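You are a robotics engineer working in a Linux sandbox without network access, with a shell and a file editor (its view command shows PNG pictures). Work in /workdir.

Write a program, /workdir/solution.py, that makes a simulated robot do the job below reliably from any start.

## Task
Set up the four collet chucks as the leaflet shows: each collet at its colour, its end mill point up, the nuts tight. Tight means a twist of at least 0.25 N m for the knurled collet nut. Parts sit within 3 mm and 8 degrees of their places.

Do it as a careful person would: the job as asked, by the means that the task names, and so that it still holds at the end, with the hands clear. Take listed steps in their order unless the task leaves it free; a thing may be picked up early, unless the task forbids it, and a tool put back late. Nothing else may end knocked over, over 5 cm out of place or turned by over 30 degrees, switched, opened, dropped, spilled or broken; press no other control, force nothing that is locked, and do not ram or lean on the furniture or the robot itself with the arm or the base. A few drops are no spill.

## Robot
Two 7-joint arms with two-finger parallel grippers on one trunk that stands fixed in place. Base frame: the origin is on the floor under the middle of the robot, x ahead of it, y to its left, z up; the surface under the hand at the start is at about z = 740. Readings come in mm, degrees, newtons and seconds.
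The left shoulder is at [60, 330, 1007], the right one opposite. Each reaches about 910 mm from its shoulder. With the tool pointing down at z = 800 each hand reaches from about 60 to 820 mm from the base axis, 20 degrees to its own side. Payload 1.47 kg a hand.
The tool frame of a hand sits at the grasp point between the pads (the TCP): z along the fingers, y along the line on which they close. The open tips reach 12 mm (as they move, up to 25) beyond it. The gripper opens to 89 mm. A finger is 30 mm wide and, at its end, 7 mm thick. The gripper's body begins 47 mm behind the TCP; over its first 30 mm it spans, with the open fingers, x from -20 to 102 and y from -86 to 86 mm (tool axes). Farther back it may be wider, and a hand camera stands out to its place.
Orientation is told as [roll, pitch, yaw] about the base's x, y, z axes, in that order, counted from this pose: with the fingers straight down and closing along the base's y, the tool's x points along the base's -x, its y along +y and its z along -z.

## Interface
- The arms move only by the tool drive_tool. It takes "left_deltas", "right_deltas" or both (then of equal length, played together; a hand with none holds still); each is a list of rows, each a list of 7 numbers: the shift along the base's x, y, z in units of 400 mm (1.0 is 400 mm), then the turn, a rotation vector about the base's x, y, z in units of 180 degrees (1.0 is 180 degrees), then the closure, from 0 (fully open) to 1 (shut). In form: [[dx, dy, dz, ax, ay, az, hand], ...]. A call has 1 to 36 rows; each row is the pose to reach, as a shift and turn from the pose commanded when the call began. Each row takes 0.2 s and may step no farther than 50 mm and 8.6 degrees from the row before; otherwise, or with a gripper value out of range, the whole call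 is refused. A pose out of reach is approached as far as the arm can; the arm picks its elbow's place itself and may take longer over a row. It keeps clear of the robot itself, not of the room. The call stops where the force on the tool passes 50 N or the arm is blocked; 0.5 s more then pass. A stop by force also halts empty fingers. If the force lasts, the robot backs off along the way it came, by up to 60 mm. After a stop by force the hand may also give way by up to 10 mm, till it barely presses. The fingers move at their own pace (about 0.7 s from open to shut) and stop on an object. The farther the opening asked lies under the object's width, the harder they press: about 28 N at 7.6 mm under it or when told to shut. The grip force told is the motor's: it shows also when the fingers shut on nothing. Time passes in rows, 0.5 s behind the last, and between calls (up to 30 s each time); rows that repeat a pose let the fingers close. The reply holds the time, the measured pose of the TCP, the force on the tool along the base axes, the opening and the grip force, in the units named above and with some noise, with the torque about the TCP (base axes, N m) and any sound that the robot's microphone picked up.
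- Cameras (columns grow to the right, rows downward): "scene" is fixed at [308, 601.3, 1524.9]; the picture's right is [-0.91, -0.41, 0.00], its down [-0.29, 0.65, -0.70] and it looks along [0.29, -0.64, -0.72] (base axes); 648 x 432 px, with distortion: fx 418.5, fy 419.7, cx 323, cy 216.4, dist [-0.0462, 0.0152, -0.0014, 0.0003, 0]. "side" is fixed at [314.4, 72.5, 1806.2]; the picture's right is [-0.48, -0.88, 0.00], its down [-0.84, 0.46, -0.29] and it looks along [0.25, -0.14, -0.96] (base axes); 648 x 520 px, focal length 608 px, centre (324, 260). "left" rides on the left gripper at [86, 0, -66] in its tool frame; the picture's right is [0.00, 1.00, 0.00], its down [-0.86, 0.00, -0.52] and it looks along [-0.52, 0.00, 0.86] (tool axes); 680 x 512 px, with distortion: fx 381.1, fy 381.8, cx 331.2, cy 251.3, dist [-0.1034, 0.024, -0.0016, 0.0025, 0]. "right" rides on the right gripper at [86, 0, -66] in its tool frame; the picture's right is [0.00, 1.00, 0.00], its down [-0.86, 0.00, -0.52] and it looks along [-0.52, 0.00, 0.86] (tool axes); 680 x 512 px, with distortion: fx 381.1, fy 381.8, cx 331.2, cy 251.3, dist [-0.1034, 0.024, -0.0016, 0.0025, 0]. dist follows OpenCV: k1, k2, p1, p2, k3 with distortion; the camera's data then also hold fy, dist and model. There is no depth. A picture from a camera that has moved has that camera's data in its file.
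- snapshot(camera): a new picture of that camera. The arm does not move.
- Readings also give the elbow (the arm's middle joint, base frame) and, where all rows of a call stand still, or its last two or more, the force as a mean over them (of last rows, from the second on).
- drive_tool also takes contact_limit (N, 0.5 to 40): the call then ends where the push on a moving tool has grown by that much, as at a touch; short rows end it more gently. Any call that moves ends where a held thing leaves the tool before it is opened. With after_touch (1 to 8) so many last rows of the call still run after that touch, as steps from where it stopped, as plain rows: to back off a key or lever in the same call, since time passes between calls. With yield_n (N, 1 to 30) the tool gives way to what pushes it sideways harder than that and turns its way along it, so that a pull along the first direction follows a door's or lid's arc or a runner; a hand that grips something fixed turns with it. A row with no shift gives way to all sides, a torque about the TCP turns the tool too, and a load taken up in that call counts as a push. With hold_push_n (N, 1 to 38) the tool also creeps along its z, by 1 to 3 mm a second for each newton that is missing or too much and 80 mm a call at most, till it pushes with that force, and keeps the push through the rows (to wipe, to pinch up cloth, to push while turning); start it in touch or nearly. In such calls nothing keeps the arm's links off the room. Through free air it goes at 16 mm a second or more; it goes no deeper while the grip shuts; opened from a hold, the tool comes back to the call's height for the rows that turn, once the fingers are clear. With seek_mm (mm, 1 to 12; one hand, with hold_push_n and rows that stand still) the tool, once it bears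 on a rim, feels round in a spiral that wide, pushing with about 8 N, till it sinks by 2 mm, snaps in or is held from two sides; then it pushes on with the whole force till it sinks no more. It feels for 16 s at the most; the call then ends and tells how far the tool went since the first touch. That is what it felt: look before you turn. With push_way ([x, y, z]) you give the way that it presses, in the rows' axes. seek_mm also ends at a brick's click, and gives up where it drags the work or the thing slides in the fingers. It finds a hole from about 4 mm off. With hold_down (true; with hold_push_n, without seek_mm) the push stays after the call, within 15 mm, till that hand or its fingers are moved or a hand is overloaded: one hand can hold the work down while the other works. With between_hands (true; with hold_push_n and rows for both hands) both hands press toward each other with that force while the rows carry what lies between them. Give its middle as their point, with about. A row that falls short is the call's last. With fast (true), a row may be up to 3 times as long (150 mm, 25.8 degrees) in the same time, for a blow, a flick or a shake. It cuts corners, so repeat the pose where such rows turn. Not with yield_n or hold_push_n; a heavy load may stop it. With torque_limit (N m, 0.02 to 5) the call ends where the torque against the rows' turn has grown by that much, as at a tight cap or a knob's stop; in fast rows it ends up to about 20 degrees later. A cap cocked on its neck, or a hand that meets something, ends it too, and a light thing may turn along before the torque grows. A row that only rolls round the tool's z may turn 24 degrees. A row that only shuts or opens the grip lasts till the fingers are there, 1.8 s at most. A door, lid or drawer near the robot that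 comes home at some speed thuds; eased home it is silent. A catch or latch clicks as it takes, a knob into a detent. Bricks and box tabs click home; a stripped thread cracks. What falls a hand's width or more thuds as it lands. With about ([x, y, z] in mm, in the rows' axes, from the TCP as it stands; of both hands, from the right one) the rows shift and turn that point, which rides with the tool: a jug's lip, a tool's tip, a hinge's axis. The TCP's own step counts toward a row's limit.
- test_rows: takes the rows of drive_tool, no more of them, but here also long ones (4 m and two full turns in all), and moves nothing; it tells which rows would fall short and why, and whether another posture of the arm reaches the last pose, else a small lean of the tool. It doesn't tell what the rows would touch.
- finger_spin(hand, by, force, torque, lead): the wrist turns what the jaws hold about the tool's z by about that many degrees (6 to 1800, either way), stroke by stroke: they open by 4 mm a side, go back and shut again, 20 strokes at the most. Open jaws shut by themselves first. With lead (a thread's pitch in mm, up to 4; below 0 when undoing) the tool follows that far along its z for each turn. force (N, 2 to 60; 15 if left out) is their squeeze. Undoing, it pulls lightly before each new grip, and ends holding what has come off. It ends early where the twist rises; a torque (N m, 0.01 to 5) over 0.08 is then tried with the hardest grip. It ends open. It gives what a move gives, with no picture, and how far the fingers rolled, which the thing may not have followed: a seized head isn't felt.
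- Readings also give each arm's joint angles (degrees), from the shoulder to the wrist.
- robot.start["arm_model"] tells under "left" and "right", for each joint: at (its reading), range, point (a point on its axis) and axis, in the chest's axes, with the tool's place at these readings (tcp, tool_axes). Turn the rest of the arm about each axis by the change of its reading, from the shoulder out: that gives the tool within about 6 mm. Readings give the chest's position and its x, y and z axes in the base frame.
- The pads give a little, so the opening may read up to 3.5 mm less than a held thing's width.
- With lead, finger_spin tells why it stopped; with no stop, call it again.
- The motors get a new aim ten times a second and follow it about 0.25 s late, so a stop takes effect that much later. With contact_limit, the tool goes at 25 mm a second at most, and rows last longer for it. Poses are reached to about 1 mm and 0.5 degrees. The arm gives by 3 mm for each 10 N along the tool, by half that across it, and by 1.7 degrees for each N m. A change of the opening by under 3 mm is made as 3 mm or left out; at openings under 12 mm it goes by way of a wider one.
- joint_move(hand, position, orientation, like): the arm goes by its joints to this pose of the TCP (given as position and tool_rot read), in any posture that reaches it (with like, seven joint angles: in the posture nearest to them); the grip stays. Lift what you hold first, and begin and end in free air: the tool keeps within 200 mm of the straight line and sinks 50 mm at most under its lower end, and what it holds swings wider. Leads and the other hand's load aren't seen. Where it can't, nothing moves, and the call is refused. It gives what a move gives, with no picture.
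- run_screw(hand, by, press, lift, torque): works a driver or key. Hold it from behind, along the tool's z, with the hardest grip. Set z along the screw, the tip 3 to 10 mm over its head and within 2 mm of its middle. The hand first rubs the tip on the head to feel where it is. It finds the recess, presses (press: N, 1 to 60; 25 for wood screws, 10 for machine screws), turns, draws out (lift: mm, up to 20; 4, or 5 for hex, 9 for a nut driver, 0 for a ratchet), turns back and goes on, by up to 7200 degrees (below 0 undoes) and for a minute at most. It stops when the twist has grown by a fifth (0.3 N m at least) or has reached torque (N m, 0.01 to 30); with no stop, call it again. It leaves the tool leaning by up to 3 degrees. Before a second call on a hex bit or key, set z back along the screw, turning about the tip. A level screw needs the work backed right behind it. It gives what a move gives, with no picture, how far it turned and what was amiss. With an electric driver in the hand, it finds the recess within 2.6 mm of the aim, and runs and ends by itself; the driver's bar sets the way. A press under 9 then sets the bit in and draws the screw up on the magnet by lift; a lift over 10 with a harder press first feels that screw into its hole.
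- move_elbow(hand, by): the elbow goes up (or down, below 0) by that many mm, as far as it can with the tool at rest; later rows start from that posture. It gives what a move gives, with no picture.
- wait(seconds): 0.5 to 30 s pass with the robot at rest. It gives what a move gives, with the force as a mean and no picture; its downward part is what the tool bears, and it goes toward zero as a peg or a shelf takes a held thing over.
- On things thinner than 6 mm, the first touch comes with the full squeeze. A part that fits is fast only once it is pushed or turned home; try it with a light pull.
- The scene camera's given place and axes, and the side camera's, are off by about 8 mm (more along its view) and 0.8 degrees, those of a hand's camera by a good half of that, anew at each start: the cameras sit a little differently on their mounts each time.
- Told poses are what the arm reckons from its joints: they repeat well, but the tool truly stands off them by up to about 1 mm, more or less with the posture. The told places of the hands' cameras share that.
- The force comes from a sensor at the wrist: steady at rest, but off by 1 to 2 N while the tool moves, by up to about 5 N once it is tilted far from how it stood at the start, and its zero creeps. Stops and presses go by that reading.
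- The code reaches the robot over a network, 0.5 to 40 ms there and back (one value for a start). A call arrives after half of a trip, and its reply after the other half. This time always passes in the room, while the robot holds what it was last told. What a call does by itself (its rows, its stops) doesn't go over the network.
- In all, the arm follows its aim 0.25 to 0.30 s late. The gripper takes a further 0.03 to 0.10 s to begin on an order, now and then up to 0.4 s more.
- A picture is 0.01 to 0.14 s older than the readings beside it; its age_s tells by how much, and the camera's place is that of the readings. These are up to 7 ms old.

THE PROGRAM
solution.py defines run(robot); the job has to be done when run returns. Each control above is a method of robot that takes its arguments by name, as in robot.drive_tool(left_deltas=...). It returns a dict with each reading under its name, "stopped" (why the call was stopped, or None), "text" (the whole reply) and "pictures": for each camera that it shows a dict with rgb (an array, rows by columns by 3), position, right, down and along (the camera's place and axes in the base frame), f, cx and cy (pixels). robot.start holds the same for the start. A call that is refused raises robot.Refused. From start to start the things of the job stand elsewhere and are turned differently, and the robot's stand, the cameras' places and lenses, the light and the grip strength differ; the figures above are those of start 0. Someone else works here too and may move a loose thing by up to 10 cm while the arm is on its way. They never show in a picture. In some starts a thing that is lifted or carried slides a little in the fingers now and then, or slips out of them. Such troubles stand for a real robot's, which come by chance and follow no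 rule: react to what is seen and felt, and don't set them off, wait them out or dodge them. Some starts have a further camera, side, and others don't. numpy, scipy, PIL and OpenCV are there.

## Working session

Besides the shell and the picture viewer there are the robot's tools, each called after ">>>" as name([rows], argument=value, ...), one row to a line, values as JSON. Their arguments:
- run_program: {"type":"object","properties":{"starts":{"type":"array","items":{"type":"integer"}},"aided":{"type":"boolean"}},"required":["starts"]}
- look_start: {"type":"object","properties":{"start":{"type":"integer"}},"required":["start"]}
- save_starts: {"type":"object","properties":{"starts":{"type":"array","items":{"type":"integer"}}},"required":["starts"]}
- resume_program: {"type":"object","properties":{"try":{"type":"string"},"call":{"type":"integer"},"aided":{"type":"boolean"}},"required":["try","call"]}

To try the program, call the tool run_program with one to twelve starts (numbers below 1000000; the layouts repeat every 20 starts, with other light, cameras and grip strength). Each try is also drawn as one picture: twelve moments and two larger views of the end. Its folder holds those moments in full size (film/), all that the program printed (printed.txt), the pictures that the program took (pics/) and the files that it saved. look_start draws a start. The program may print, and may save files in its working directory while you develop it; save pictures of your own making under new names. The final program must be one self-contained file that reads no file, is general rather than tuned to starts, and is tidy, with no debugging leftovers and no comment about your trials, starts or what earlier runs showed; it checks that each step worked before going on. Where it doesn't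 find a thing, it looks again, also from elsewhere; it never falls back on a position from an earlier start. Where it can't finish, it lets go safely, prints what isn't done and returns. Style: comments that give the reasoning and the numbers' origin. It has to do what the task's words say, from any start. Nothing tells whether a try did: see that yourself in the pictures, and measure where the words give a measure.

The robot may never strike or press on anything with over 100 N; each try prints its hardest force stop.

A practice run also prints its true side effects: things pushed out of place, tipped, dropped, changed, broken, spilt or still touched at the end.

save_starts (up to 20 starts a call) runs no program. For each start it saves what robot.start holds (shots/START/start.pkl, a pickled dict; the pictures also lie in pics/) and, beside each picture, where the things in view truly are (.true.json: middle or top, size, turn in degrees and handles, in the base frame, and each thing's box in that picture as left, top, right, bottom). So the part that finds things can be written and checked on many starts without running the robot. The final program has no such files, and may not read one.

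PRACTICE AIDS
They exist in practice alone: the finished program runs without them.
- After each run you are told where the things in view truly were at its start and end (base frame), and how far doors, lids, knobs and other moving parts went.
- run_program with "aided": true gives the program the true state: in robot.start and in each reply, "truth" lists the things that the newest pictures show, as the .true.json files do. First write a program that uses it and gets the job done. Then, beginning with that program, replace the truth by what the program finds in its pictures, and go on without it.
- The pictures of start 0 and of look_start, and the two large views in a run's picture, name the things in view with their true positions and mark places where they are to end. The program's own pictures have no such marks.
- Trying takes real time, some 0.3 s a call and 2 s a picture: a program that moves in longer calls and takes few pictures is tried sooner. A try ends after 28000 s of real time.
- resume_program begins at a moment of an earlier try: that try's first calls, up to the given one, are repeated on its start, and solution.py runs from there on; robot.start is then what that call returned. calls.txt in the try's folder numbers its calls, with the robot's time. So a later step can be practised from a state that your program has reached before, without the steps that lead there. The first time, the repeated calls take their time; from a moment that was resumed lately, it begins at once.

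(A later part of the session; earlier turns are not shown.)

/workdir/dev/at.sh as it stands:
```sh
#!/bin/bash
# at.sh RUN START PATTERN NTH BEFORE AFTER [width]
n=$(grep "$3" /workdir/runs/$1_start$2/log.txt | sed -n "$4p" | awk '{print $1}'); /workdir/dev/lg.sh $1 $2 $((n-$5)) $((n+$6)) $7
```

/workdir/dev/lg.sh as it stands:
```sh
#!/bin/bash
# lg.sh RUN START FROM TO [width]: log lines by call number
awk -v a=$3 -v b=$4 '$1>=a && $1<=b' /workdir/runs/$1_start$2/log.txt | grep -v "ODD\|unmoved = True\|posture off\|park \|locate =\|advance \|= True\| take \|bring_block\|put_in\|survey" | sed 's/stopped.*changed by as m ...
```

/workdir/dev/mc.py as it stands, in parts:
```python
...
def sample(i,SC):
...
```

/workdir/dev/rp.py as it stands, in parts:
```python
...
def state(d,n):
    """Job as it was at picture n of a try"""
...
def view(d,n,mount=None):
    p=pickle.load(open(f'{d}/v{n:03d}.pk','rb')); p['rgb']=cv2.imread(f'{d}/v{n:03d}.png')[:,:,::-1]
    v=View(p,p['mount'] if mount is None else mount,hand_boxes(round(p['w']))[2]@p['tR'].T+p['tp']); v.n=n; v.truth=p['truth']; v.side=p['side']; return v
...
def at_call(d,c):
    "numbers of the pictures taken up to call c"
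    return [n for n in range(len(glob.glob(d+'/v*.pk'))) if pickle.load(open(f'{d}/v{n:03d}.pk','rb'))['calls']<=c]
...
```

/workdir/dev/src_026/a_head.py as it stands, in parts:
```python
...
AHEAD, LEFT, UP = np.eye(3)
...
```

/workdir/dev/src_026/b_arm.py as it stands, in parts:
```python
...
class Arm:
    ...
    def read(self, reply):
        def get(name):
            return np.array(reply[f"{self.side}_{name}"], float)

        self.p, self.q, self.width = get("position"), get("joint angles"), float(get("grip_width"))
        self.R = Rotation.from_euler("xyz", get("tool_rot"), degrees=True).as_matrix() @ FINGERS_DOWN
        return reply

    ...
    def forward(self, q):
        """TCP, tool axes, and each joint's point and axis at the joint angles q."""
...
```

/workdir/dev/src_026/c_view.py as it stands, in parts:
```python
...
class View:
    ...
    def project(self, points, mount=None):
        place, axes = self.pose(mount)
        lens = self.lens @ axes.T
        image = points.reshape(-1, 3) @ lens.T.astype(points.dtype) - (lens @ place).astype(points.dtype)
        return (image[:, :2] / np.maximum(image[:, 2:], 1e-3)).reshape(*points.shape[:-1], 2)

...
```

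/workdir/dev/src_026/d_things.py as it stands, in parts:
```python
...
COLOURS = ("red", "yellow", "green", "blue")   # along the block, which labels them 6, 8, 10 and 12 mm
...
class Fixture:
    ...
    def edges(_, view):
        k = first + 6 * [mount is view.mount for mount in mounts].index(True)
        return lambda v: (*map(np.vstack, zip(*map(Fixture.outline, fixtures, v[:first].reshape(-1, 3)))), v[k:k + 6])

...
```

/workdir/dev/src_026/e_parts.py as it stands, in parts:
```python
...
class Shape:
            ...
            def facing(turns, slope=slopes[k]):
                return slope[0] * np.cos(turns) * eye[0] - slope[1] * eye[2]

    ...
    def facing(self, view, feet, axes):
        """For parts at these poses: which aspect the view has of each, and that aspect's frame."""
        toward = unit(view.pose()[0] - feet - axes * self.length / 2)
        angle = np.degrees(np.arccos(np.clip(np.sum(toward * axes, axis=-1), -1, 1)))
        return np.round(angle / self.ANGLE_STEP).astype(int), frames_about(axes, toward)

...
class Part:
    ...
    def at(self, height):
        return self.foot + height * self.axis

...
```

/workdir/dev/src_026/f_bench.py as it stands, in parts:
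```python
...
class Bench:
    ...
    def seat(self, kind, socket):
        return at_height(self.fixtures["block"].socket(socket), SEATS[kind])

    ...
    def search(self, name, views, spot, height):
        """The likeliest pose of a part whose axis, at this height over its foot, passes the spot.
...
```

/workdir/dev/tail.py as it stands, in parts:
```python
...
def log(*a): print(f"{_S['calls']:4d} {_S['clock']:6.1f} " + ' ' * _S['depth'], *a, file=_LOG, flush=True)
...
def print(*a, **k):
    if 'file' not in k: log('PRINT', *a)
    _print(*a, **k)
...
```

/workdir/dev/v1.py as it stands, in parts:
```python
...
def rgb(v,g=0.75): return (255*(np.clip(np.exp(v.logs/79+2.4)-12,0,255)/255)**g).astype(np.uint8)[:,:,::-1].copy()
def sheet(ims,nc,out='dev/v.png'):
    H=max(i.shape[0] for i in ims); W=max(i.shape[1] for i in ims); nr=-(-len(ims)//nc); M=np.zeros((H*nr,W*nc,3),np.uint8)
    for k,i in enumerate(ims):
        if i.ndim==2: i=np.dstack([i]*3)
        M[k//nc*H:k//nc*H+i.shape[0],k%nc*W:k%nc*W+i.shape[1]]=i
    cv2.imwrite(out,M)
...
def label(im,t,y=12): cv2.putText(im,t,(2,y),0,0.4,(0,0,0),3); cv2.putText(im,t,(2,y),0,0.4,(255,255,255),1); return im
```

```bash
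cd /workdir; ls runs; rm -rf runs/026_*/pics; mkdir -p dev/src_026 && cp src/*.py dev/src_026/; dev/at.sh 026 170 "PRINT" 1 32 130 230 | grep -v finger_spin
```

```text
016_start11
016_start18
016_start7
022_start141
022_start145
022_start146
022_start148
022_start149
022_start150
022_start153
022_start157
025_start160
025_start161
025_start162
025_start163
025_start164
025_start165
025_start166
025_start167
025_start168
025_start169
026_start170
026_start171
026_start172
026_start173
026_start174
026_start175
026_start176
026_start177
026_start178
026_start179
378 close_on w41.7 off[-0.2 0.2 -0.3] 
382 height_seen = -0.26 mark 0.42 
382 plan <nut [517.8 -434.6 767 ] t0 s0.31!> 2
382 = (right [c1.8 [517.8 -434.6 785.7] z[0 0 -10] q[-13 11 0 127 0 42 -1]] G(nut foot[0 0 29.7] ax[0 0 -57.3] o62)) cpu1.3
387 lastlook 0.26 [3.1 -5.2 0 ] 
390 close_on w41.7 off[-0.3 -0 -0.3] 
394 lower right 2 [c0.4 [595.3 14.4 879.4] z[0 0 -10] q[33 34 0 72 0 74 63]] 4
397 drive_tool {'contact_limit': 4.0} [595.6, 14.2, 916.6] F [-0.5, 0.1, -0.4] M [0.0, -0.07, 0.0] w 41.7 touch
398 drive_tool {'hold_push_n': 5, 'seek_mm': 4} [594.3, 10.6, 914.1] F [1.6, 0.5, 4.7] M [-0.01, -0.08, -0.02] w 40.9 None 
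399 = False 
399 lower right 2 [c0.4 [595.3 14.4 879.4] z[0 0 -10] q[33 34 0 72 0 74 63]] 7
402 drive_tool {'contact_limit': 4.0} [595.9, 14.8, 914.2] F [-0.4, 0.1, 1.0] M [-0.04, -0.05, -0.01] w 40.9 touch
403 drive_tool {'hold_push_n': 5, 'seek_mm': 7} [589.5, 16.1, 913.8] F [0.8, -0.3, 4.5] M [-0.02, -0.04, -0.01] w 40.9 None 
404 = False 
404 lower right 2 [c0.4 [595.3 14.4 879.4] z[0 0 -10] q[33 34 0 72 0 74 63]] 7
407 drive_tool {'contact_limit': 4.0} [595.9, 14.9, 913.8] F [-0.4, 0.0, 1.2] M [-0.02, -0.04, -0.01] w 40.9 touch
408 drive_tool {'hold_push_n': 5, 'seek_mm': 7} [602.6, 15.4, 898.8] F [-0.5, -0.3, -0.3] M [0.03, -0.05, 0.0] w 40.9 stopped in row 3 (right hand): it sank and bears again, or is held from two sides
409 = False 
409 PRINT nut for the green socket: the nut doesn't go into the green socket; looking again
409 set_down right
412 drive_tool {'contact_limit': 4.0} [351.8, 120.0, 773.4] F [-0.4, -0.3, -0.5] M [0.06, -0.07, -0.01] w 40.3 touch
414 let_go = <nut [352.1 120 755 ] t0 s0.00> 
453 take_stock <nut [348.1 120.9 751 ] t0 s0.77> <nut [437.4 -399.1 751 ] t0 s0.73> | weakest 9.00 missing {} cpu1.7
453 inspect <nut [348.1 120.9 751 ] t0 s0.77>
459 take_stock <nut [437.4 -399.1 751 ] t0 s0.73> <nut [348.4 120 751 ] t0 s0.78> | weakest 9.00 missing {} 
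459 plan <nut [348.4 120 751 ] t0 s0.78!> 2
459 = (right [c0.7 [348.4 120 766.7] z[0 0 -10] q[57 23 0 113 0 44 -6]] G(nut foot[0 0 26.7] ax[0 0 -57.3] o62)) 
465 lastlook 0.64 [-0.1 0.6 0 ] 
468 close_on w40.9 off[0.3 -0.2 -0.7] 
471 lower right 2 [c0.4 [595.5 14.4 876 ] z[0 0 -10] q[33 35 0 72 0 74 63]] 4
474 drive_tool {'contact_limit': 4.0} [595.2, 14.4, 880.2] F [-0.4, 0.3, 0.7] M [-0.04, -0.07, -0.01] w 40.9 touch
476 let_go = <nut [595.3 14.4 865.2] t0 s0.00> 
476 confirm right <nut [595.3 14.4 865.2] t0 s0.00> 2 4.00
477 height_seen = 4.56 mark 0.46 
477 tighten 2
483 close_on w40.9 off[-0.2 -0.4 -0.1] 
493 close_on w42.0 off[-0.2 0.1 0.1] 
497 height_seen = -0.06 mark 0.43 
497 inspect <nut [437.4 -399.1 751 ] t0 s0.73>
506 take_stock <nut [437.2 -399.1 751 ] t0 s0.76> | weakest 9.00 missing {} 
506 plan <nut [437.2 -399.1 751 ] t0 s0.76!> 3
506 = (right [c3.2 [438.2 -402 769.8] z[-1 2 -10] q[-16 4 0 138 17 48 -137]] G(nut foot[-4.8 0 29.5] ax[14.8 0 -55.3] o62)) cpu3.5
509 lastlook 0.60 [-0.1 0.2 0 ] 
512 close_on w40.9 off[-0.3 0.2 -0.2] 
517 lower right 3 [c0.7 [660.8 30.7 879.6] z[2 1 -10] q[31 36 0 72 0 57 2]] 4
520 drive_tool {'contact_limit': 4.0} [661.0, 30.9, 884.2] F [-0.6, 0.8, 0.5] M [-0.13, -0.16, -0.02] w 40.3 touch
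522 let_go = <nut [663.4 32.3 865.6] t0 s0.00> 
522 confirm right <nut [663.4 32.3 865.6] t0 s0.00> 3 4.00
523 height_seen = 4.34 mark 0.44 
523 tighten 3
533 close_on w40.9 off[-0.4 0 0.3] 
```

```bash
cd /workdir && dev/at.sh 026 179 "PRINT" 1 28 150 230
```

```text
361 lower right 0 [c3.1 [465.6 -21.3 892.9] z[0 0 -10] q[37 9 0 110 0 61 41]] 4
364 drive_tool {'contact_limit': 3.0} [465.3, -20.6, 892.7] F [0.4, -0.1, -0.3] M [0.04, 0.05, 0.02] w 5.9 touch
366 let_go = <red mill [465.6 -20.5 861.3] t0 s0.00> 
366 confirm right <red mill [465.6 -20.5 861.3] t0 s0.00> 0 0
367 height_seen = 0.00 mark 0.37 
367 plan <yellow mill [698.6 -176.1 777.5] t0 s0.59!> 1
367 = (right [c0.4 [698.6 -176.1 811.8] z[0 0 -10] q[14 43 0 72 0 65 70]] G(yellow mill foot[0 0 65.8] ax[0 0 -57.3] o28)) 
370 lastlook 0.53 [-0 -0 0] 
373 close_on w8.1 off[0.2 0.3 -0.3] 
376 lower right 1 [c0.3 [535 -25.7 898.5] z[0 0 -10] q[33 19 0 96 0 66 66]] 4
379 drive_tool {'contact_limit': 3.0} [536.0, -26.0, 937.5] F [0.5, 0.0, -0.3] M [-0.01, 0.07, 0.01] w 8.1 touch
380 drive_tool {'hold_push_n': 5, 'seek_mm': 4} [531.0, -27.3, 903.3] F [0.6, -0.2, -0.1] M [0.03, 0.05, 0.02] w 8.1 stopped in row 3 (right hand): it sank and bears again, or is held from two sides
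382 let_go = <yellow mill [531.9 -27.4 869.3] t1 s0.00> 
382 confirm right <yellow mill [531.9 -27.4 869.3] t1 s0.00> 1 0
388 height_seen mark 0.17 
388 PRINT mill for the yellow socket: the mill isn't seen in the yellow socket; looking again
434 take_stock <nut [559 -461.4 751 ] t0 s0.86> <nut [509.5 -341 751 ] t0 s0.81> <nut [557.2 -278.7 767 ] t0 s0.80> <yellow mill [705.3 -39.9 806 ] t90 s0.54> | weakest 0.52 missing {} cpu15.6
439 height_seen = 0.00 mark 0.26 
439 plan <green mill [691.8 -379.5 782 ] t0 s0.79!> 2
439 = (right [c0.4 [691.8 -379.5 820.9] z[0 0 -10] q[-4 37 0 81 0 62 67]] G(green mill foot[0 0 74.9] ax[0 0 -57.3] o30)) 
442 lastlook 0.51 [-0.3 -0.1 0 ] 
445 close_on w9.9 off[-0.1 0.1 0.3] 
449 lower right 2 [c0.2 [605.3 -30.3 908.2] z[0 0 -10] q[29 31 0 76 0 73 62]] 4
452 drive_tool {'contact_limit': 3.0} [606.7, -30.4, 942.0] F [0.5, -0.1, -0.9] M [0.02, 0.09, 0.02] w 9.9 touch
453 drive_tool {'hold_push_n': 5, 'seek_mm': 4} [604.8, -28.6, 908.2] F [0.7, 0.3, -0.8] M [0.0, 0.05, 0.02] w 9.9 stopped in row 3 (right hand): it sank and bears again, or is held from two sides
455 let_go = <green mill [605 -28.7 869 ] t0 s0.00> 
455 confirm right <green mill [605 -28.7 869 ] t0 s0.00> 2 0
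456 height_seen = 0.00 mark 0.50 
456 plan <blue mill [696.3 -244.1 787.5] t0 s0.52!> 3
456 = (right [c0.6 [693.8 -241.9 835 ] z[2 -2 -10] q[11 31 0 92 -16 49 62]] G(blue mill foot[-19.8 -0 86.8] ax[14.8 0 -55.3] o32)) 
459 lastlook 0.53 [0.3 0.3 0 ] 
462 close_on w12.1 off[0.1 0.8 -0.1] 
465 lower right 3 [c0.4 [671.3 -33.8 921.9] z[2 -1 -10] q[29 35 0 71 -12 65 52]] 4
468 drive_tool {'contact_limit': 3.0} [672.0, -33.9, 921.9] F [0.7, 0.1, -0.5] M [0.01, 0.02, 0.01] w 12.1 touch
470 let_go = <blue mill [675.6 -35.1 874.5] t0 s0.00> 
470 confirm right <blue mill [675.6 -35.1 874.5] t0 s0.00> 3 0
471 height_seen = 0.00 mark 0.34 
471 plan <nut [573 -172.2 767 ] t0 s0.76!> 0
471 = (right [c1.5 [573 -172.2 785.7] z[0 0 -10] q[17 22 0 111 0 47 74]] G(nut foot[0 0 29.7] ax[0 0 -57.3] o62)) cpu1.7
475 lastlook 0.55 [0.4 1.4 0 ] 
478 close_on w41.5 off[-0.3 0.2 0.2] 
481 lower right 0 [c0.3 [466.2 -20.1 879.9] z[0 0 -10] q[37 9 0 111 0 60 71]] 4
484 drive_tool {'contact_limit': 4.0} [465.5, -20.9, 889.7] F [0.9, 0.2, -0.8] M [-0.01, 0.12, 0.01] w 41.5 touch
485 drive_tool {'hold_push_n': 5, 'seek_mm': 4} [464.9, -22.5, 890.1] F [1.1, 1.2, -0.6] M [-0.03, 0.08, 0.02] w 41.5 stopped in row 3 (right hand): it sank and bears again, or is held from two sides
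487 let_go = <nut [465.4 -22.5 871.2] t1 s0.00> 
487 confirm right <nut [465.4 -22.5 871.2] t1 s0.00> 0 4.00
488 height_seen = 3.66 mark 0.49 
488 tighten 0
494 close_on w41.2 off[0.2 0.4 0.4] 
495 finger_spin {'by': 1800} [466.1, -21.0, 876.3] F [0.8, 0.0, -1.6] M [0.02, 0.11, 0.01] w 62.3 the twist at the wrist rose to the torque asked for 1065.0 8 [34 14 3 115 -0 52 90]
498 height_seen = -0.82 mark 0.57 
498 inspect <nut [559 -461.4 751 ] t0 s0.86>
506 take_stock <nut [509.5 -341 751 ] t0 s0.81> <nut [557.2 -278.7 767 ] t0 s0.80> <yellow mill [535.8 -25.9 864.5] t0 s0.00> <nut [559.1 -461.7 751 ] t0 s0.78> | weakest 9.00 missing {} 
506 plan <nut [559.1 -461.7 751 ] t0 s0.78!> 1
506 = (right [c4.6 [559.1 -461.7 766.7] z[0 0 -10] q[39 37 -60 115 41 53 -46]] G(nut foot[0 0 26.7] ax[0 0 -57.3] o62)) cpu1.9
511 lastlook 0.50 [-0 0.2 0 ] 
514 close_on w41.9 off[0.2 0.3 0.5] 
519 lower right 1 [c0.5 [536 -26 877.2] z[0 0 -10] q[33 19 0 97 0 64 51]] 4
522 drive_tool {'contact_limit': 4.0} [536.2, -24.8, 910.7] F [0.2, 0.0, -1.2] M [-0.01, 0.03, 0.02] w 41.9 touch
523 drive_tool {'hold_push_n': 5, 'seek_mm': 4} [538.5, -30.5, 889.2] F [0.3, -0.3, -1.5] M [0.05, 0.05, 0.02] w 41.9 stopped in row 3 (right hand): it sank and bears again, or is held from two sides
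525 let_go = <nut [538 -30.2 873 ] t1 s0.00> 
525 confirm right <nut [538 -30.2 873 ] t1 s0.00> 1 4.00
531 height_seen = 7.99 mark 0.36 
531 plan <nut [535.7 -25.9 869 ] t0 s0.00!> 1
531 = (left [c0.4 [535.7 -25.9 884.7] z[0 0 -10] q[37 25 0 88 0 66 -50]] G(nut foot[0 0 26.7] ax[0 0 -57.3] o62)) 
537 lastlook 0.46 [1.5 -2.3 0 ] 
```

```bash
cd /workdir && dev/lg.sh 026 179 537 600 200; dev/lg.sh 026 179 150 310 200 | grep -i "socket\|lower\|height\|find_keys"; export OMP_NUM_THREADS=1 OPENBLAS_NUM_THREADS=1 && cat > dev/sock.py <<'EOF'
# sock.py DIR SOCKET CALLFROM-CALLTO ... : crops round a socket
exec(open('/workdir/dev/rp.py').read())
d=sys.argv[1]; s=int(sys.argv[2]); ns=[]
for r in sys.argv[3:]:
    a,b=map(int,r.split('-')); ns+=sorted(set(at_call(d,b))-set(at_call(d,a-1)))
ims=[]
for n in ns:
    J,B,a,p=state(d,n); v=view(d,n); im=rgb(v)
    m=Part('m',B.shapes[COLOURS[s]+' mill'],B.seat('mill',s),UP)
    c=v.project(m.at(30)[None])[0].astype(int)
    a,f=m.shape.facing(v,m.foot,m.axis); P=m.foot+m.shape.edges[a][::3,:3]@f
    A=cv2.resize(cv2.getRectSubPix(im,(130,150),(float(c[0]),float(c[1]))),None,fx=2.3,fy=2.3,interpolation=cv2.INTER_CUBIC)
    for q in v.project(P): cv2.circle(A,tuple(((q-c+[65,75])*2.3).astype(int)),1,(0,0,255),-1)
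    ims.append(label(A,f"{n} c{p['calls']}"))
sheet(ims,5)
EOF
python3 dev/sock.py runs/026_start179 1 376-388 435-439 519-531
```

```text
537 lastlook 0.46 [1.5 -2.3 0 ] 
540 close_on w42.8 off[-0 -0.4 0.1] 
544 lower left 1 [c0.2 [535 -25.5 876.8] z[0 0 -10] q[37 25 0 88 0 67 -12]] 4
547 drive_tool {'contact_limit': 4.0} [535.4, -26.0, 905.8] F [0.1, 0.2, 0.8] M [-0.06, 0.03, 0.0] w 41.5 touch
548 drive_tool {'hold_push_n': 5, 'seek_mm': 4} [532.0, -28.2, 881.2] F [0.2, -0.2, 0.6] M [-0.04, -0.09, -0.01] w 41.5 stopped in row 3 (left hand): it sank and bears again, or is held from two sides
550 let_go = <nut [532 -27.7 865.4] t1 s0.00> 
550 confirm left <nut [532 -27.7 865.4] t1 s0.00> 1 4.00
556 height_seen = 11.62 mark 0.31 
556 plan <nut [534.9 -24.7 872.6] t0 s0.00!> 1
556 = (left [c0.2 [534.9 -24.7 888.3] z[0 0 -10] q[37 25 0 88 0 67 -65]] G(nut foot[0 0 26.7] ax[0 0 -57.3] o62)) 
559 lastlook 0.51 [-2.8 -4.4 0 ] 
562 close_on w41.9 off[-0.1 -0.1 0.9] 
566 lower left 1 [c0.3 [535 -25.1 877.6] z[0 0 -10] q[37 25 0 88 0 68 -12]] 4
569 drive_tool {'contact_limit': 4.0} [534.7, -24.8, 913.6] F [0.4, 0.0, 0.3] M [-0.02, 0.07, -0.01] w 41.9 touch
570 drive_tool {'hold_push_n': 5, 'seek_mm': 4} [532.2, -29.4, 888.6] F [0.9, 0.1, 0.9] M [-0.05, 0.06, 0.0] w 41.9 stopped in row 3 (left hand): it sank and bears again, or is held from two sides
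572 let_go = <nut [532.4 -29.1 872 ] t1 s0.00> 
572 confirm left <nut [532.4 -29.1 872 ] t1 s0.00> 1 4.00
578 height_seen = 9.85 mark 0.29 
578 plan <nut [535 -24.7 870.9] t0 s0.00!> 1
578 = (left [c0.2 [535 -24.7 886.5] z[0 0 -10] q[37 25 0 89 0 66 -65]] G(nut foot[0 0 26.7] ax[0 0 -57.3] o62)) 
581 lastlook 0.55 [-2.5 -3.5 0 ] 
584 close_on w41.5 off[0.2 0.2 0.8] 
588 lower left 1 [c0.3 [534.8 -24.9 877.4] z[0 0 -10] q[37 25 0 88 0 67 -12]] 4
591 drive_tool {'contact_limit': 4.0} [534.7, -25.1, 911.7] F [0.1, -0.6, 0.7] M [0.05, 0.02, 0.01] w 41.5 touch
592 drive_tool {'hold_push_n': 5, 'seek_mm': 4} [533.9, -29.7, 885.6] F [0.1, 0.7, 1.6] M [0.04, 0.0, 0.01] w 41.5 stopped in row 3 (left hand): it sank and bears again, or is held from two sides
594 let_go = <nut [534.1 -29.8 869.2] t0 s0.00> 
594 confirm left <nut [534.1 -29.8 869.2] t0 s0.00> 1 4.00
595 height_seen = 5.53 mark 0.47 
595 tighten 1
155 lower left 1 [c0.0 [535.1 -24.6 848.8] z[0 0 -10] q[37 26 0 90 0 64 -57]] 4
161 find_keys proud 5.4 q[60 33 -28 95 17 57 106] 
169 height_seen = 2.71 mark 0.50 
178 lower left 2 [c0.2 [605 -28.5 848.8] z[0 0 -10] q[33 39 0 69 0 72 -61]] 4
184 find_keys proud -0.3 q[45 44 -16 75 12 63 42] 
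187 height_seen = -1.19 mark 0.52 
206 lower left 3 [c0.5 [671.2 -32.2 851.4] z[2 -1 -10] q[32 40 0 72 -4 54 15]] 4
217 height_seen = 6.51 mark 0.59 
229 lower right 3 [c2.3 [675.8 -34.8 848.4] z[0 0 -10] q[26 48 0 54 0 78 45]] 4
234 lower right 3 [c2.3 [675.8 -34.8 848.4] z[0 0 -10] q[26 48 0 54 0 78 45]] 7
239 lower right 3 [c2.3 [675.8 -34.8 848.4] z[0 0 -10] q[26 48 0 54 0 78 45]] 7
250 height_seen = 4.64 mark 0.51 
259 lower right 3 [c2.5 [675.5 -34.6 848.7] z[0 0 -10] q[26 49 0 53 0 78 60]] 4
264 find_keys proud -1.4 q[20 51 10 62 -9 68 -3] 
267 height_seen = -0.50 mark 0.58 
278 lower right 0 [c2.2 [466 -20.5 879.4] z[0 0 -10] q[37 10 0 112 0 58 71]] 4
284 height_seen = -1.06 mark 0.45 
307 lower right 1 [c2.0 [535.4 -25.8 879.7] z[0 0 -10] q[33 20 0 98 0 62 36]] 4
```

View /workdir/dev/v.png

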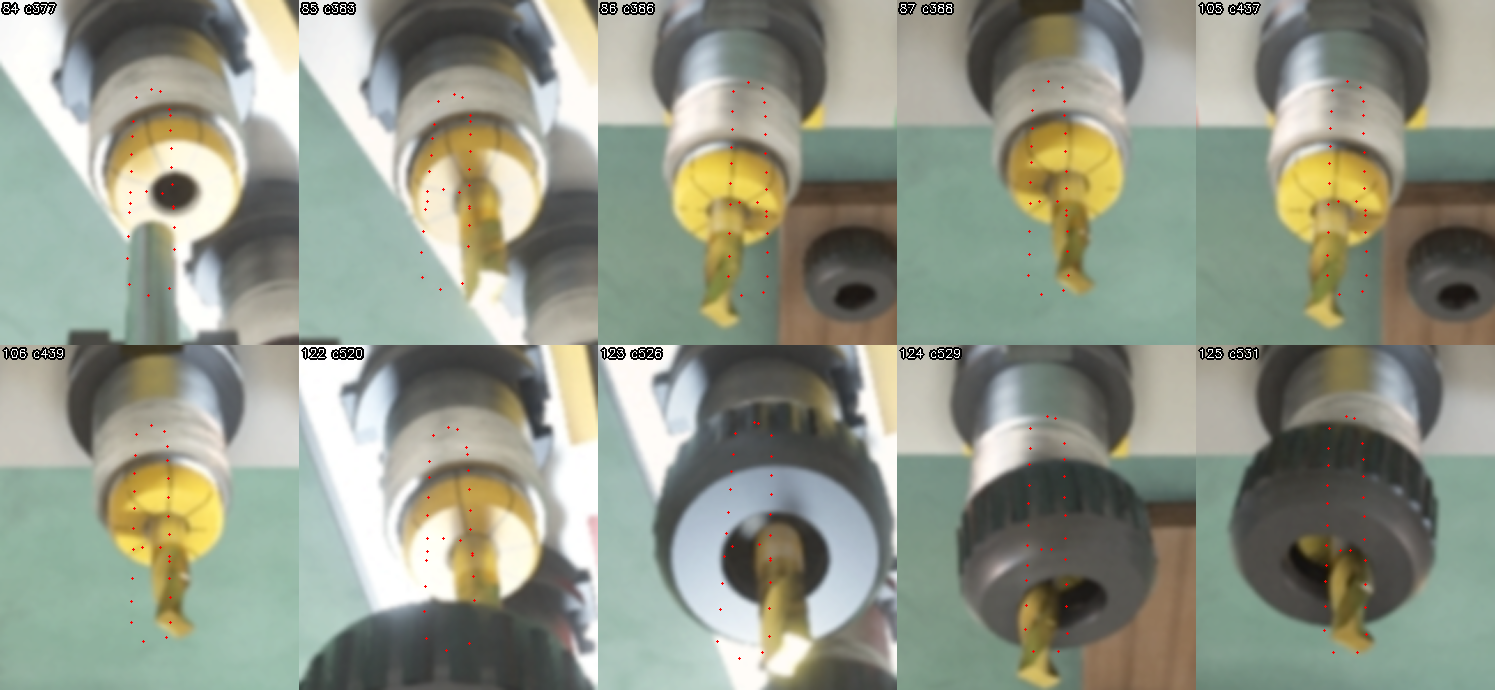

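```bash
cd /workdir && dev/lg.sh 026 179 145 170 250; dev/lg.sh 026 179 200 268 250; python3 - <<'EOF'
import re,glob,collections
D=collections.defaultdict(list)
for f in sorted(glob.glob('runs/02[256]_*/log.txt')):
    last=None; fk=None
    for l in open(f):
        if ' put_in ' in l: fk=None
        m=re.search(r'find_keys = None proud (\S+)',l)
        if m: fk=float(m[1])
        m=re.search(r'^\s*(\d+) .*confirm \w+ <([a-z ]+) \[',l)
        if m: last=(int(m[1]),m[2])
        if ' tighten ' in l: last=(int(l.split()[0]),'tight')
        m=re.search(r'^\s*(\d+) .*height_seen = (\S+) mark (\S+)',l)
        if m and m[2]!='None': D[last[1].split()[-1],int(m[1])-last[0]>1].append((float(m[2]),m[3],fk,f[5:17]))
for k in sorted(D):
    if 'mill' in k[0]: continue
    v=sorted(D[k],key=lambda x:x[0])
    if k[1]: print(k,len(v),' '.join(f"{a:.1f}/{b[1:]}"+(f"/{c}" if k[0]=='chuck' else '') for a,b,c,_ in v))
    else: print(k,len(v),[x[0] for x in v[:4]],v[len(v)//2][0],[x[0] for x in v[-6:]],'marks',sorted(x[1] for x in v)[:5])
print(sorted((x[2],x[0],x[3]) for k in D if k[0]=='chuck' for x in D[k] if x[2] is not None and abs(x[2])>1.5))
EOF
```

```text
146 height_seen = 4.78 mark 0.46 
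146 plan <chuck [535.2 -24.9 810.8] t0 s0.00!> 1
146 = (left [c0.2 [535.2 -24.9 853.3] z[0 0 -10] q[37 27 0 92 0 62 -65]] G(chuck foot[0 0 94.6] ax[0 0 -57.3] o52)) cpu1.5
149 lastlook 0.54 [-2 -3 0] 
152 close_on w30.7 off[0 0.2 0.3] 
155 lower left 1 [c0.0 [535.1 -24.6 848.8] z[0 0 -10] q[37 26 0 90 0 64 -57]] 4
156 check_hold G(chuck foot[-0.1 0 94.8] ax[0.2 -0 -57.3] o52) 
158 drive_tool {'contact_limit': 6.0} [533.6, -25.5, 855.2] F [0.6, -0.4, -4.3] M [-0.01, 0.08, 0.01] w 30.7 touch
159 drive_tool {'hold_push_n': 5, 'torque_limit': 0.25} [533.7, -24.8, 854.5] F [0.8, 0.7, 0.1] M [-0.05, 0.02, -0.01] w 30.7 None 
160 drive_tool {'hold_push_n': 5, 'torque_limit': 0.25} [533.5, -24.7, 854.3] F [1.8, 0.5, -1.1] M [-0.09, 0.02, 0.02] w 30.7 stopped in row 33 (left hand): the torque grew by the amount asked
161 drive_tool {'hold_push_n': 6} [533.7, -24.8, 854.2] F [0.1, 0.3, 0.7] M [0.09, -0.04, 0.02] w 30.7 None 
161 find_keys proud 5.4 q[60 33 -28 95 17 57 106] 
163 let_go = <chuck [533.7 -24.6 811.4] t0 s0.00> 
163 confirm left <chuck [533.7 -24.6 811.4] t0 s0.00> 1 None
169 height_seen = 2.71 mark 0.50 
169 plan <chuck [659 280.7 808 ] t0 s0.67!> 2
169 = (left [c0.3 [659 280.7 850.6] z[0 0 -10] q[5 28 0 89 0 62 -67]] G(chuck foot[0 0 94.6] ax[0 0 -57.3] o52)) 
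201 close_on w31.6 off[0.2 0 -0.2] 
206 lower left 3 [c0.5 [671.2 -32.2 851.4] z[2 -1 -10] q[32 40 0 72 -4 54 15]] 4
207 check_hold G(chuck foot[-22.2 -0 94.9] ax[14.8 0 -55.3] o52) 
209 drive_tool {'contact_limit': 6.0} [672.8, -34.4, 857.3] F [0.2, 0.6, -2.4] M [-0.05, 0.13, -0.02] w 31.6 touch
211 let_go = <chuck [675.8 -35.5 811.9] t0 s0.00> 
211 confirm left <chuck [675.8 -35.5 811.9] t0 s0.00> 3 None
217 height_seen = 6.51 mark 0.59 
217 plan <chuck [674.7 -33.9 812.5] t0 s0.00!> 3
217 = (right [c2.3 [674.7 -33.9 855.1] z[0 0 -10] q[26 49 0 55 0 76 52]] G(chuck foot[0 0 94.6] ax[0 0 -57.3] o52)) cpu1.6
223 lastlook 0.49 [2.4 -2.4 0 ] 
226 close_on w31.6 off[0.1 0 -0.2] 
229 lower right 3 [c2.3 [675.8 -34.8 848.4] z[0 0 -10] q[26 48 0 54 0 78 45]] 4
230 check_hold G(chuck foot[-0.3 0 100.3] ax[0 -0 -57.3] o52) 
232 drive_tool {'contact_limit': 6.0} [676.7, -34.4, 882.8] F [0.7, -0.6, -5.5] M [-0.02, 0.06, 0.02] w 31.6 touch
233 drive_tool {'hold_push_n': 5, 'seek_mm': 4} [679.7, -34.1, 883.5] F [-0.5, 0.0, -1.3] M [0.14, 0.07, 0.04] w 31.6 None 
234 = False 
234 lower right 3 [c2.3 [675.8 -34.8 848.4] z[0 0 -10] q[26 48 0 54 0 78 45]] 7
235 check_hold G(chuck foot[-7.1 0 112 ] ax[6.5 0 -56.9] o52) 
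237 drive_tool {'contact_limit': 6.0} [671.0, -31.9, 884.3] F [1.6, -0.5, -4.7] M [0.07, -0.01, 0.01] w 31.6 touch
238 drive_tool {'hold_push_n': 5, 'seek_mm': 7} [670.5, -35.1, 884.0] F [1.0, 0.0, -2.6] M [0.01, 0.0, 0.04] w 30.7 None 
239 = False 
239 lower right 3 [c2.3 [675.8 -34.8 848.4] z[0 0 -10] q[26 48 0 54 0 78 45]] 7
240 check_hold G(chuck foot[-23.1 0 118.5] ax[15.3 -0 -55.2] o52) 
242 drive_tool {'contact_limit': 6.0} [667.3, -31.3, 924.1] F [0.4, -0.5, -3.6] M [0.02, 0.08, 0.01] w 30.7 touch
243 drive_tool {'hold_push_n': 5, 'seek_mm': 7} [667.9, -29.5, 883.8] F [0.9, -0.8, -4.1] M [0.05, 0.04, 0.01] w 30.7 stopped in row 3 (right hand): it sank and bears again, or is held from two sides
245 let_go = <chuck [675.8 -32.2 815.3] t1 s0.00> 
245 confirm right <chuck [675.8 -32.2 815.3] t1 s0.00> 3 None
250 height_seen = 4.64 mark 0.51 
250 plan <chuck [675.6 -34.8 810.6] t0 s0.00!> 3
250 = (right [c2.2 [675.6 -34.8 853.2] z[0 0 -10] q[26 49 0 55 0 76 52]] G(chuck foot[0 0 94.6] ax[0 0 -57.3] o52)) cpu1.6
253 lastlook 0.53 [-2.2 1.7 0 ] 
256 close_on w31.3 off[-0 0.2 0.1] 
259 lower right 3 [c2.5 [675.5 -34.6 848.7] z[0 0 -10] q[26 49 0 53 0 78 60]] 4
260 check_hold G(chuck foot[0.1 0 94.7] ax[0 -0 -57.3] o52) 
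262 drive_tool {'contact_limit': 6.0} [675.0, -34.9, 853.3] F [0.1, 0.2, -5.0] M [0.1, 0.07, 0.01] w 31.3 touch
263 drive_tool {'hold_push_n': 5, 'torque_limit': 0.25} [674.1, -36.0, 848.2] F [1.0, 0.3, -5.5] M [0.06, 0.06, 0.01] w 31.3 stopped in row 28 (right hand): the torque grew by the amount asked
264 drive_tool {'hold_push_n': 6} [674.3, -35.4, 847.3] F [2.0, 0.7, 2.1] M [0.05, 0.22, 0.18] w 31.3 None 
264 find_keys proud -1.4 q[20 51 10 62 -9 68 -3] 
266 let_go = <chuck [674.6 -35.4 804.6] t0 s0.00> 
266 confirm right <chuck [674.6 -35.4 804.6] t0 s0.00> 3 0
267 height_seen = -0.50 mark 0.58 
267 plan <red collet [636.2 -241.9 763 ] t0 s0.91!> 0
267 = (right [c0.4 [636.2 -241.9 792.4] z[0 0 -10] q[9 29 0 99 0 52 65]] G(red collet foot[0 0 46.4] ax[0 0 -57.3] o45.4)) cpu1.0
('chuck', False) 105 [-1.8, -1.71, -1.27, -1.19] -0.01 [0.74, 0.9, 0.9, 0.93, 1.01, 1.03] marks ['0.44', '0.45', '0.45', '0.47', '0.49']
('chuck', True) 30 -0.4/.63/4.8 -0.3/.71/None -0.1/.65/2.7 -0.0/.61/-1.6 0.3/.63/-1.6 0.3/.70/1.9 2.7/.50/5.4 3.7/.54/None 3.9/.48/5.0 4.4/.50/5.7 4.5/.54/3.6 4.5/.50/None 4.6/.51/None 4.7/.46/5.7 4.8/.46/4.9 5.0/.62/None 5.1/.59/3.7 5.4/.59/5.8 5.5/.58/None 5.7/.58/None 5.7/.66/None 5.8/.58/5.8 5.8/.65/None 5.8/.61/None 5.9/.56/None 6.0/.53/5.7 6.1/.61/None 6.1/.60/None 6.5/.59/None 6.6/.54/None
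('collet', False) 97 [-1.69, -1.62, -1.32, -1.22] -0.08 [1.02, 1.02, 1.12, 1.38, 1.46, 1.66] marks ['0.33', '0.39', '0.41', '0.42', '0.42']
('collet', True) 14 -1.0/.60 -0.5/.78 -0.5/.75 -0.4/.75 -0.4/.66 -0.1/.77 0.2/.69 0.2/.74 0.3/.72 0.5/.71 0.7/.57 0.9/.76 1.0/.77 1.2/.39
('nut', False) 102 [2.94, 3.05, 3.15, 3.41] 4.58 [5.52, 5.53, 5.71, 5.8, 5.81, 5.93] marks ['0.31', '0.36', '0.36', '0.36', '0.37']
('nut', True) 8 3.9/.60 4.1/.54 4.4/.59 4.7/.62 5.0/.64 8.0/.36 9.8/.29 11.6/.31
('tight', True) 107 -1.9/.29 -1.4/.39 -0.9/.52 -0.9/.53 -0.9/.61 -0.8/.57 -0.6/.42 -0.6/.48 -0.6/.53 -0.6/.43 -0.6/.43 -0.6/.43 -0.5/.47 -0.5/.49 -0.4/.41 -0.4/.47 -0.4/.59 -0.3/.42 -0.3/.44 -0.3/.52 -0.3/.47 -0.3/.42 -0.2/.53 -0.2/.45 -0.2/.54 -0.2/.52 -0.2/.48 -0.1/.49 -0.1/.40 -0.1/.50 -0.1/.49 -0.1/.43 -0.1/.59 -0.1/.51 -0.1/.47 -0.1/.43 -0.1/.41 -0.0/.51 -0.0/.56 -0.0/.38 -0.0/.54 0.0/.45 0.0/.58 0.0/.57 0.0/.47 0.0/.52 0.1/.51 0.1/.36 0.1/.45 0.2/.49 0.2/.53 0.2/.48 0.2/.46 0.2/.42 0.2/.39 0.3/.45 0.3/.58 0.3/.42 0.3/.48 0.3/.48 0.3/.52 0.3/.50 0.3/.50 0.3/.46 0.3/.44 0.3/.39 0.4/.38 0.4/.48 0.4/.49 0.4/.45 0.5/.51 0.5/.49 0.5/.44 0.5/.45 0.6/.50 0.6/.52 0.6/.45 0.6/.51 0.6/.45 0.6/.48 0.6/.40 0.6/.49 0.6/.47 0.6/.33 0.7/.56 0.7/.31 0.7/.44 0.7/.46 0.7/.44 0.7/.51 0.8/.54 0.8/.38 0.8/.49 0.8/.53 0.8/.47 0.8/.58 0.9/.31 0.9/.42 0.9/.53 1.0/.48 1.0/.57 1.1/.39 1.1/.47 1.1/.43 1.4/.36 1.7/.46 2.0/.33
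[(-1.6, -0.03, '022_start149'), (-1.6, 0.26, '026_start178'), (1.9, 0.27, '025_start166'), (2.7, -0.12, '026_start173'), (3.6, 4.54, '022_start149'), (3.7, 5.12, '022_start141'), (4.8, -0.4, '022_start149'), (4.9, 4.78, '026_start179'), (5.0, 3.87, '025_start169'), (5.4, 2.71, '026_start179'), (5.7, 4.38, '026_start173'), (5.7, 4.72, '025_start169'), (5.7, 6.01, '026_start178'), (5.8, 5.36, '022_start146'), (5.8, 5.83, '025_start166')]
```

```bash
cd /workdir && python3 - <<'EOF'
import re,glob,numpy as np
np.set_printoptions(precision=1,suppress=True)
rows=[]
for f in sorted(glob.glob('runs/02[256]_*/log.txt')):
    L=open(f).read().split('\n')
    for i,l in enumerate(L):
        m=re.search(r'find_keys = None proud (\S+)',l)
        if not m: continue
        j=i-1
        while 'lower ' not in L[j]: j-=1
        side=L[j].split()[3]
        ev=[]
        for k in range(j,i):
            mm=re.search(r"drive_tool (\{.*?\}) (\[.*?\]) F (\[.*?\]) M (\[.*?\]) w (\S+) (.*)",L[k])
            if mm:
                r=re.search(r'row (\d+)',mm[6]); ev.append((('T' if 'torque_limit' in mm[1] else 'S' if 'seek' in mm[1] else 'C' if 'contact' in mm[1] else 'E'),np.array(eval(mm[2])),np.array(eval(mm[3])),np.array(eval(mm[4])),r and int(r[1])))
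        rows.append((float(m[1]),f[5:17],l.split()[0],side,ev))
import random
good=[r for r in rows if r[0]<1.5]; random.seed(1)
for r in [r for r in rows if r[0]>=1.5]+random.sample(good,10):
    p0=r[4][0][1]; z=r[4][-1][1][2]-r[0]
    print(r[0],r[1],r[2],r[3][0],' | '.join(f"{e[0]}{e[4] if e[0]=='T' and e[4] else ''} {(e[1]-[p0[0],p0[1],z])} F{e[2]} {e[3][2]:.2f}" for e in r[4]).replace('  ',' ').replace('[ ','['))
print(len(rows))
EOF
```

```text
3.7 022_start141 92 l C [0. 0. 4.2] F[-0.4 -0.4 -5.2] 0.00 | T [-0.7 -1.3 3.5] F[-5.4 -2.3 0.5] 0.04 | E [-0.4 -1.8 3.7] F[-5.3 -2.7 0.8] -0.06
5.8 022_start146 120 l C [0. 0. 6.] F[-0.1 -0.1 -4.9] 0.01 | T [-0.2 0.3 5.8] F[0.8 1.6 0.2] -0.01 | T [-0.7 0.3 5.8] F[0.7 0.7 -0.7] 0.01 | E [-0.5 0.2 5.8] F[0.3 -0.5 0.1] -0.02
4.8 022_start149 282 r C [0. 0. 6.7] F[-0.2 -0.3 -2.7] 0.02 | T25 [-1. -1.  5.3] F[-0.3 0.2 -2.6] -0.01 | T3 [-0.8 -1.2 5.5] F[-0.2 -0.1 -2.6] 0.01 | E [-0.3 -0.6 4.8] F[2. 1. 1.2] -0.12
3.6 022_start149 342 l C [0. 0. 3.7] F[0.1 -0.3 -5.3] -0.01 | T [0.3 -0.5 3.6] F[-0.6 0.  0.7] -0.01 | E [0.3 -0.4 3.6] F[-1.  0.5 3. ] 0.00
5.8 025_start166 105 l C [0. 0. 6.] F[0.  0.3 -4.8] 0.02 | T [0.3 0.1 5.9] F[-0.6 1.7 1. ] 0.05 | T [0.4 0.1 5.9] F[0.1 -0.5 0.1] 0.01 | E [0.6 0. 5.8] F[0.1 -0.4 0. ] -0.01
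1.9 025_start166 128 l C [0. 0. 5.9] F[-0.5 0.4 -4.2] 0.03 | T [-0.3 -0.4 5.9] F[0.3 0.7 -0.7] 0.02 | T27 [-0.4 -0.6 3.1] F[1.6 -0.2 -5.3] 0.03 | E [-0.5 -0.8 1.9] F[1.7 1.8 2.2] 0.59
5.7 025_start169 113 l C [0. 0. 5.8] F[0.7 0.2 -3. ] 0.01 | T [-1.1 0.7 6. ] F[-0.6 1.  0.7] 0.01 | T17 [-2.1 -0.2 5.9] F[-0.1 0. -1.5] 0.03 | E [-2. -0.5 5.7] F[-0.5 -0.4 2.2] 0.03
5.0 025_start169 154 l C [0. 0. 6.] F[0.  0.7 -4.5] 0.00 | T [-0.2 0.2 5.9] F[-0.9 1.4 0.8] -0.02 | T17 [-0.9 -0.6 5.1] F[0.3 0.2 -2.1] 0.00 | E [-0.6 -1.  5. ] F[0.1 0. 2.2] 0.01
5.7 026_start173 115 l C [0. 0. 6.1] F[0.  0.6 -4.5] 0.00 | T [0.1 0.2 6.1] F[1.1 -0.3 -0.6] -0.03 | T17 [-0.9 0.  5.8] F[0.4 0.5 -2.1] 0.01 | E [-0.8 -0.7 5.7] F[-0.4 -0.1 0.5] 0.00
2.7 026_start173 138 l C [0. 0. 8.2] F[0.1 0.1 -4.8] 0.00 | T [0.3 0.2 8.1] F[0.3 0.6 -1.9] -0.01 | T29 [-0.3 0.1 5.3] F[0.4 -0.6 -5.7] 0.10 | E [0. -0.2 2.7] F[-2.6 -1.3 1.2] 0.48
5.7 026_start178 92 l C [0. 0. 5.9] F[-0.1 0. -4.8] 0.00 | T [0.2 -0.1 5.8] F[0.2 1.6 0.6] -0.01 | T [-0.1 -0.3 5.7] F[-0.2 0.2 0.2] 0.01 | E [0. -0.3 5.7] F[0. 0.3 0.3] 0.02
4.9 026_start179 138 l C [0. 0. 5.6] F[0.2 0.1 -4.7] 0.01 | T [-0.1 -0.3 5.4] F[0.1 0.5 1.1] -0.01 | T17 [-0.8 -0.1 5.1] F[0.9 0.6 -1.8] 0.02 | E [-0.9 -0.3 4.9] F[0.1 0.3 0.5] 0.01
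5.4 026_start179 161 l C [0. 0. 6.4] F[0.6 -0.4 -4.3] 0.01 | T [0.1 0.7 5.7] F[0.8 0.7 0.1] -0.01 | T33 [-0.1 0.8 5.5] F[1.8 0.5 -1.1] 0.02 | E [0.1 0.7 5.4] F[0.1 0.3 0.7] 0.02
-0.3 022_start149 111 l C [0. 0. 5.8] F[0.4 0.1 -4.4] 0.00 | T34 [-1.4 1.2 1.7] F[0.1 0. -5.6] 0.00 | E [-0.8 1.2 -0.3] F[-3.6 0.7 1.1] 0.20
-0.3 026_start170 160 l C [0. 0. 5.8] F[-0.3 -0.3 -2.7] 0.01 | T [-1.  0.2 5.5] F[0.9 -1.2 -0.4] 0.00 | T24 [-1.2 0.7 -0.3] F[-0.3 -1.6 -3.2] 0.01 | E [-1.  0.2 -0.3] F[-0.7 -0.6 2.4] -0.01
-0.2 026_start179 119 l C [0. 0. 5.9] F[0.5 0.9 -4.6] 0.01 | T23 [0.7 0. 3.2] F[1.7 -0.1 -5.3] 0.04 | E [1.4 -0.5 -0.2] F[2. -1.7 0.2] 0.20
-0.2 026_start177 144 l C [0. 0. 6.] F[0.4 0.2 -2.7] 0.00 | T [-1.2 1.  5.8] F[1.2 -0.6 -0.4] -0.02 | T25 [-1.9 0.4 2.7] F[0.7 -1.1 -5.2] -0.01 | E [-1.1 0.4 -0.2] F[-1.8 0.2 3.1] 0.31
-0.6 022_start146 143 l C [0. 0. 5.6] F[0.2 0.1 -4.9] 0.00 | T [-0.4 -0.2 5.4] F[0.9 -0.6 -1.9] -0.01 | T29 [0. -0.5 0.7] F[0.6 -1.4 -3.9] 0.01 | E [0.3 -1.4 -0.6] F[0.5 -2.7 -0.9] 0.20
-0.3 025_start160 131 l C [0. 0. 5.7] F[0.5 0.2 -4.6] 0.01 | T27 [-0.5 0.6 1.9] F[1. -0.7 -5.4] 0.03 | E [-0.1 0.6 -0.3] F[2. 0.1 1.2] 0.35
-0.5 022_start148 159 l C [0. 0. 5.5] F[1. -0.3 -3.2] -0.02 | T20 [-1.4 0.8 2. ] F[1.1 -0.5 -4.8] 0.00 | E [-0.5 0.4 -0.5] F[2.5 -1.1 1.5] 0.33
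-0.1 025_start168 133 l C [0. 0. 5.9] F[0.4 0.4 -4.7] 0.01 | T [0.4 0.3 5.8] F[0. 1.8 0. ] 0.00 | T32 [-0.1 -0.1 3.3] F[1.3 0.4 -5.7] 0.02 | E [0.3 0.8 -0.1] F[-2.5 1.6 1.5] 0.13
0.0 025_start167 93 l C [0. 0. 6.1] F[0.4 -0.4 -2.7] -0.01 | T [-0.3 0.  5.9] F[-0.9 1.5 0.6] -0.02 | T16 [-0.3 0.8 2.9] F[-0.2 0.2 -4.9] 0.00 | E [-0.4 0.  0. ] F[-0.2 -1.  3.5] 0.19
-0.4 025_start167 157 l C [0. 0. 5.8] F[0.1 0.5 -4.7] -0.01 | T20 [-0.6 0.5 1.8] F[0.6 0.2 -5. ] -0.01 | E [-0.5 0.6 -0.4] F[3.1 -0.8 1.6] 0.24
118
```

```bash
cd /workdir && export OMP_NUM_THREADS=1 OPENBLAS_NUM_THREADS=1 && cat > dev/q.py <<'EOF'
exec(open('/workdir/dev/rp.py').read())
d='runs/026_start179'
J,B,a,p=state(d,at_call(d,156)[-1]); print(a.side,a.q,-np.sign(a.q[6] or 1) * np.sign(a.forward(a.q)[3][6, 2]), a.limits[6])
EOF
python3 dev/q.py; dev/lg.sh 026 179 130 139 200; cat > solution.py <<'EOF'
def run(robot):
    def show(r,t):
        T = robot.snapshot(camera="scene")["truth"]
        print(t, r["left_position"], r["left_tool_rot"], r["left_force"], r["left_moment"], [round(x) for x in r["left_joint angles"]], (r["stopped"] or '')[:18], [(x['centre'], x['yaw'], x['tilt']) for x in T if 'chuck' in x['name'] and abs(x['centre'][0]-536) < 9 and abs(x['centre'][1]+25) < 9])
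    def turn(a, n, **k):
        return robot.drive_tool(left_deltas=[[0,0,0,0,0,a*(i+1)/n/180,1] for i in range(n)], **k)
    z = robot.start["left_position"][2]
    for _ in range(5):
        r = turn(65, 25, hold_push_n=5, torque_limit=0.25); show(r, 'T')
        if r["left_position"][2] < z - 1.5: break
    show(turn(0, 6, hold_push_n=6), 'E0')
    show(turn(0, 6, hold_push_n=6), 'E0')
    show(turn(1, 6, hold_push_n=6), 'E+1')
    show(turn(1, 6, hold_push_n=6), 'E+1')
    show(turn(1, 6, hold_push_n=6), 'E+1')
EOF
```

```text
left [ 37.2  25.8  -0.6  90.3   0.4  63.8 -57.3] 1.0 [-175.  175.]
132 lower left 1 [c0.2 [534.7 -24.9 848.8] z[0 0 -10] q[37 26 0 90 0 64 -57]] 4
133 check_hold G(chuck foot[0.5 0 98.1] ax[-0.6 -0 -57.3] o52) 
135 drive_tool {'contact_limit': 6.0} [534.1, -25.2, 857.7] F [0.2, 0.1, -4.7] M [-0.01, 0.03, 0.01] w 31.3 touch
136 drive_tool {'hold_push_n': 5, 'torque_limit': 0.25} [534.0, -25.5, 857.5] F [0.1, 0.5, 1.1] M [-0.01, 0.08, -0.01] w 31.3 None 
137 drive_tool {'hold_push_n': 5, 'torque_limit': 0.25} [533.3, -25.3, 857.2] F [0.9, 0.6, -1.8] M [-0.02, 0.05, 0.02] w 31.3 stopped in row 17 (left hand): the torque grew by the amount asked
138 drive_tool {'hold_push_n': 6} [533.2, -25.5, 857.0] F [0.1, 0.3, 0.5] M [0.02, -0.01, 0.01] w 31.3 None 
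138 find_keys proud 4.9 q[54 31 -20 95 13 56 68] 
```

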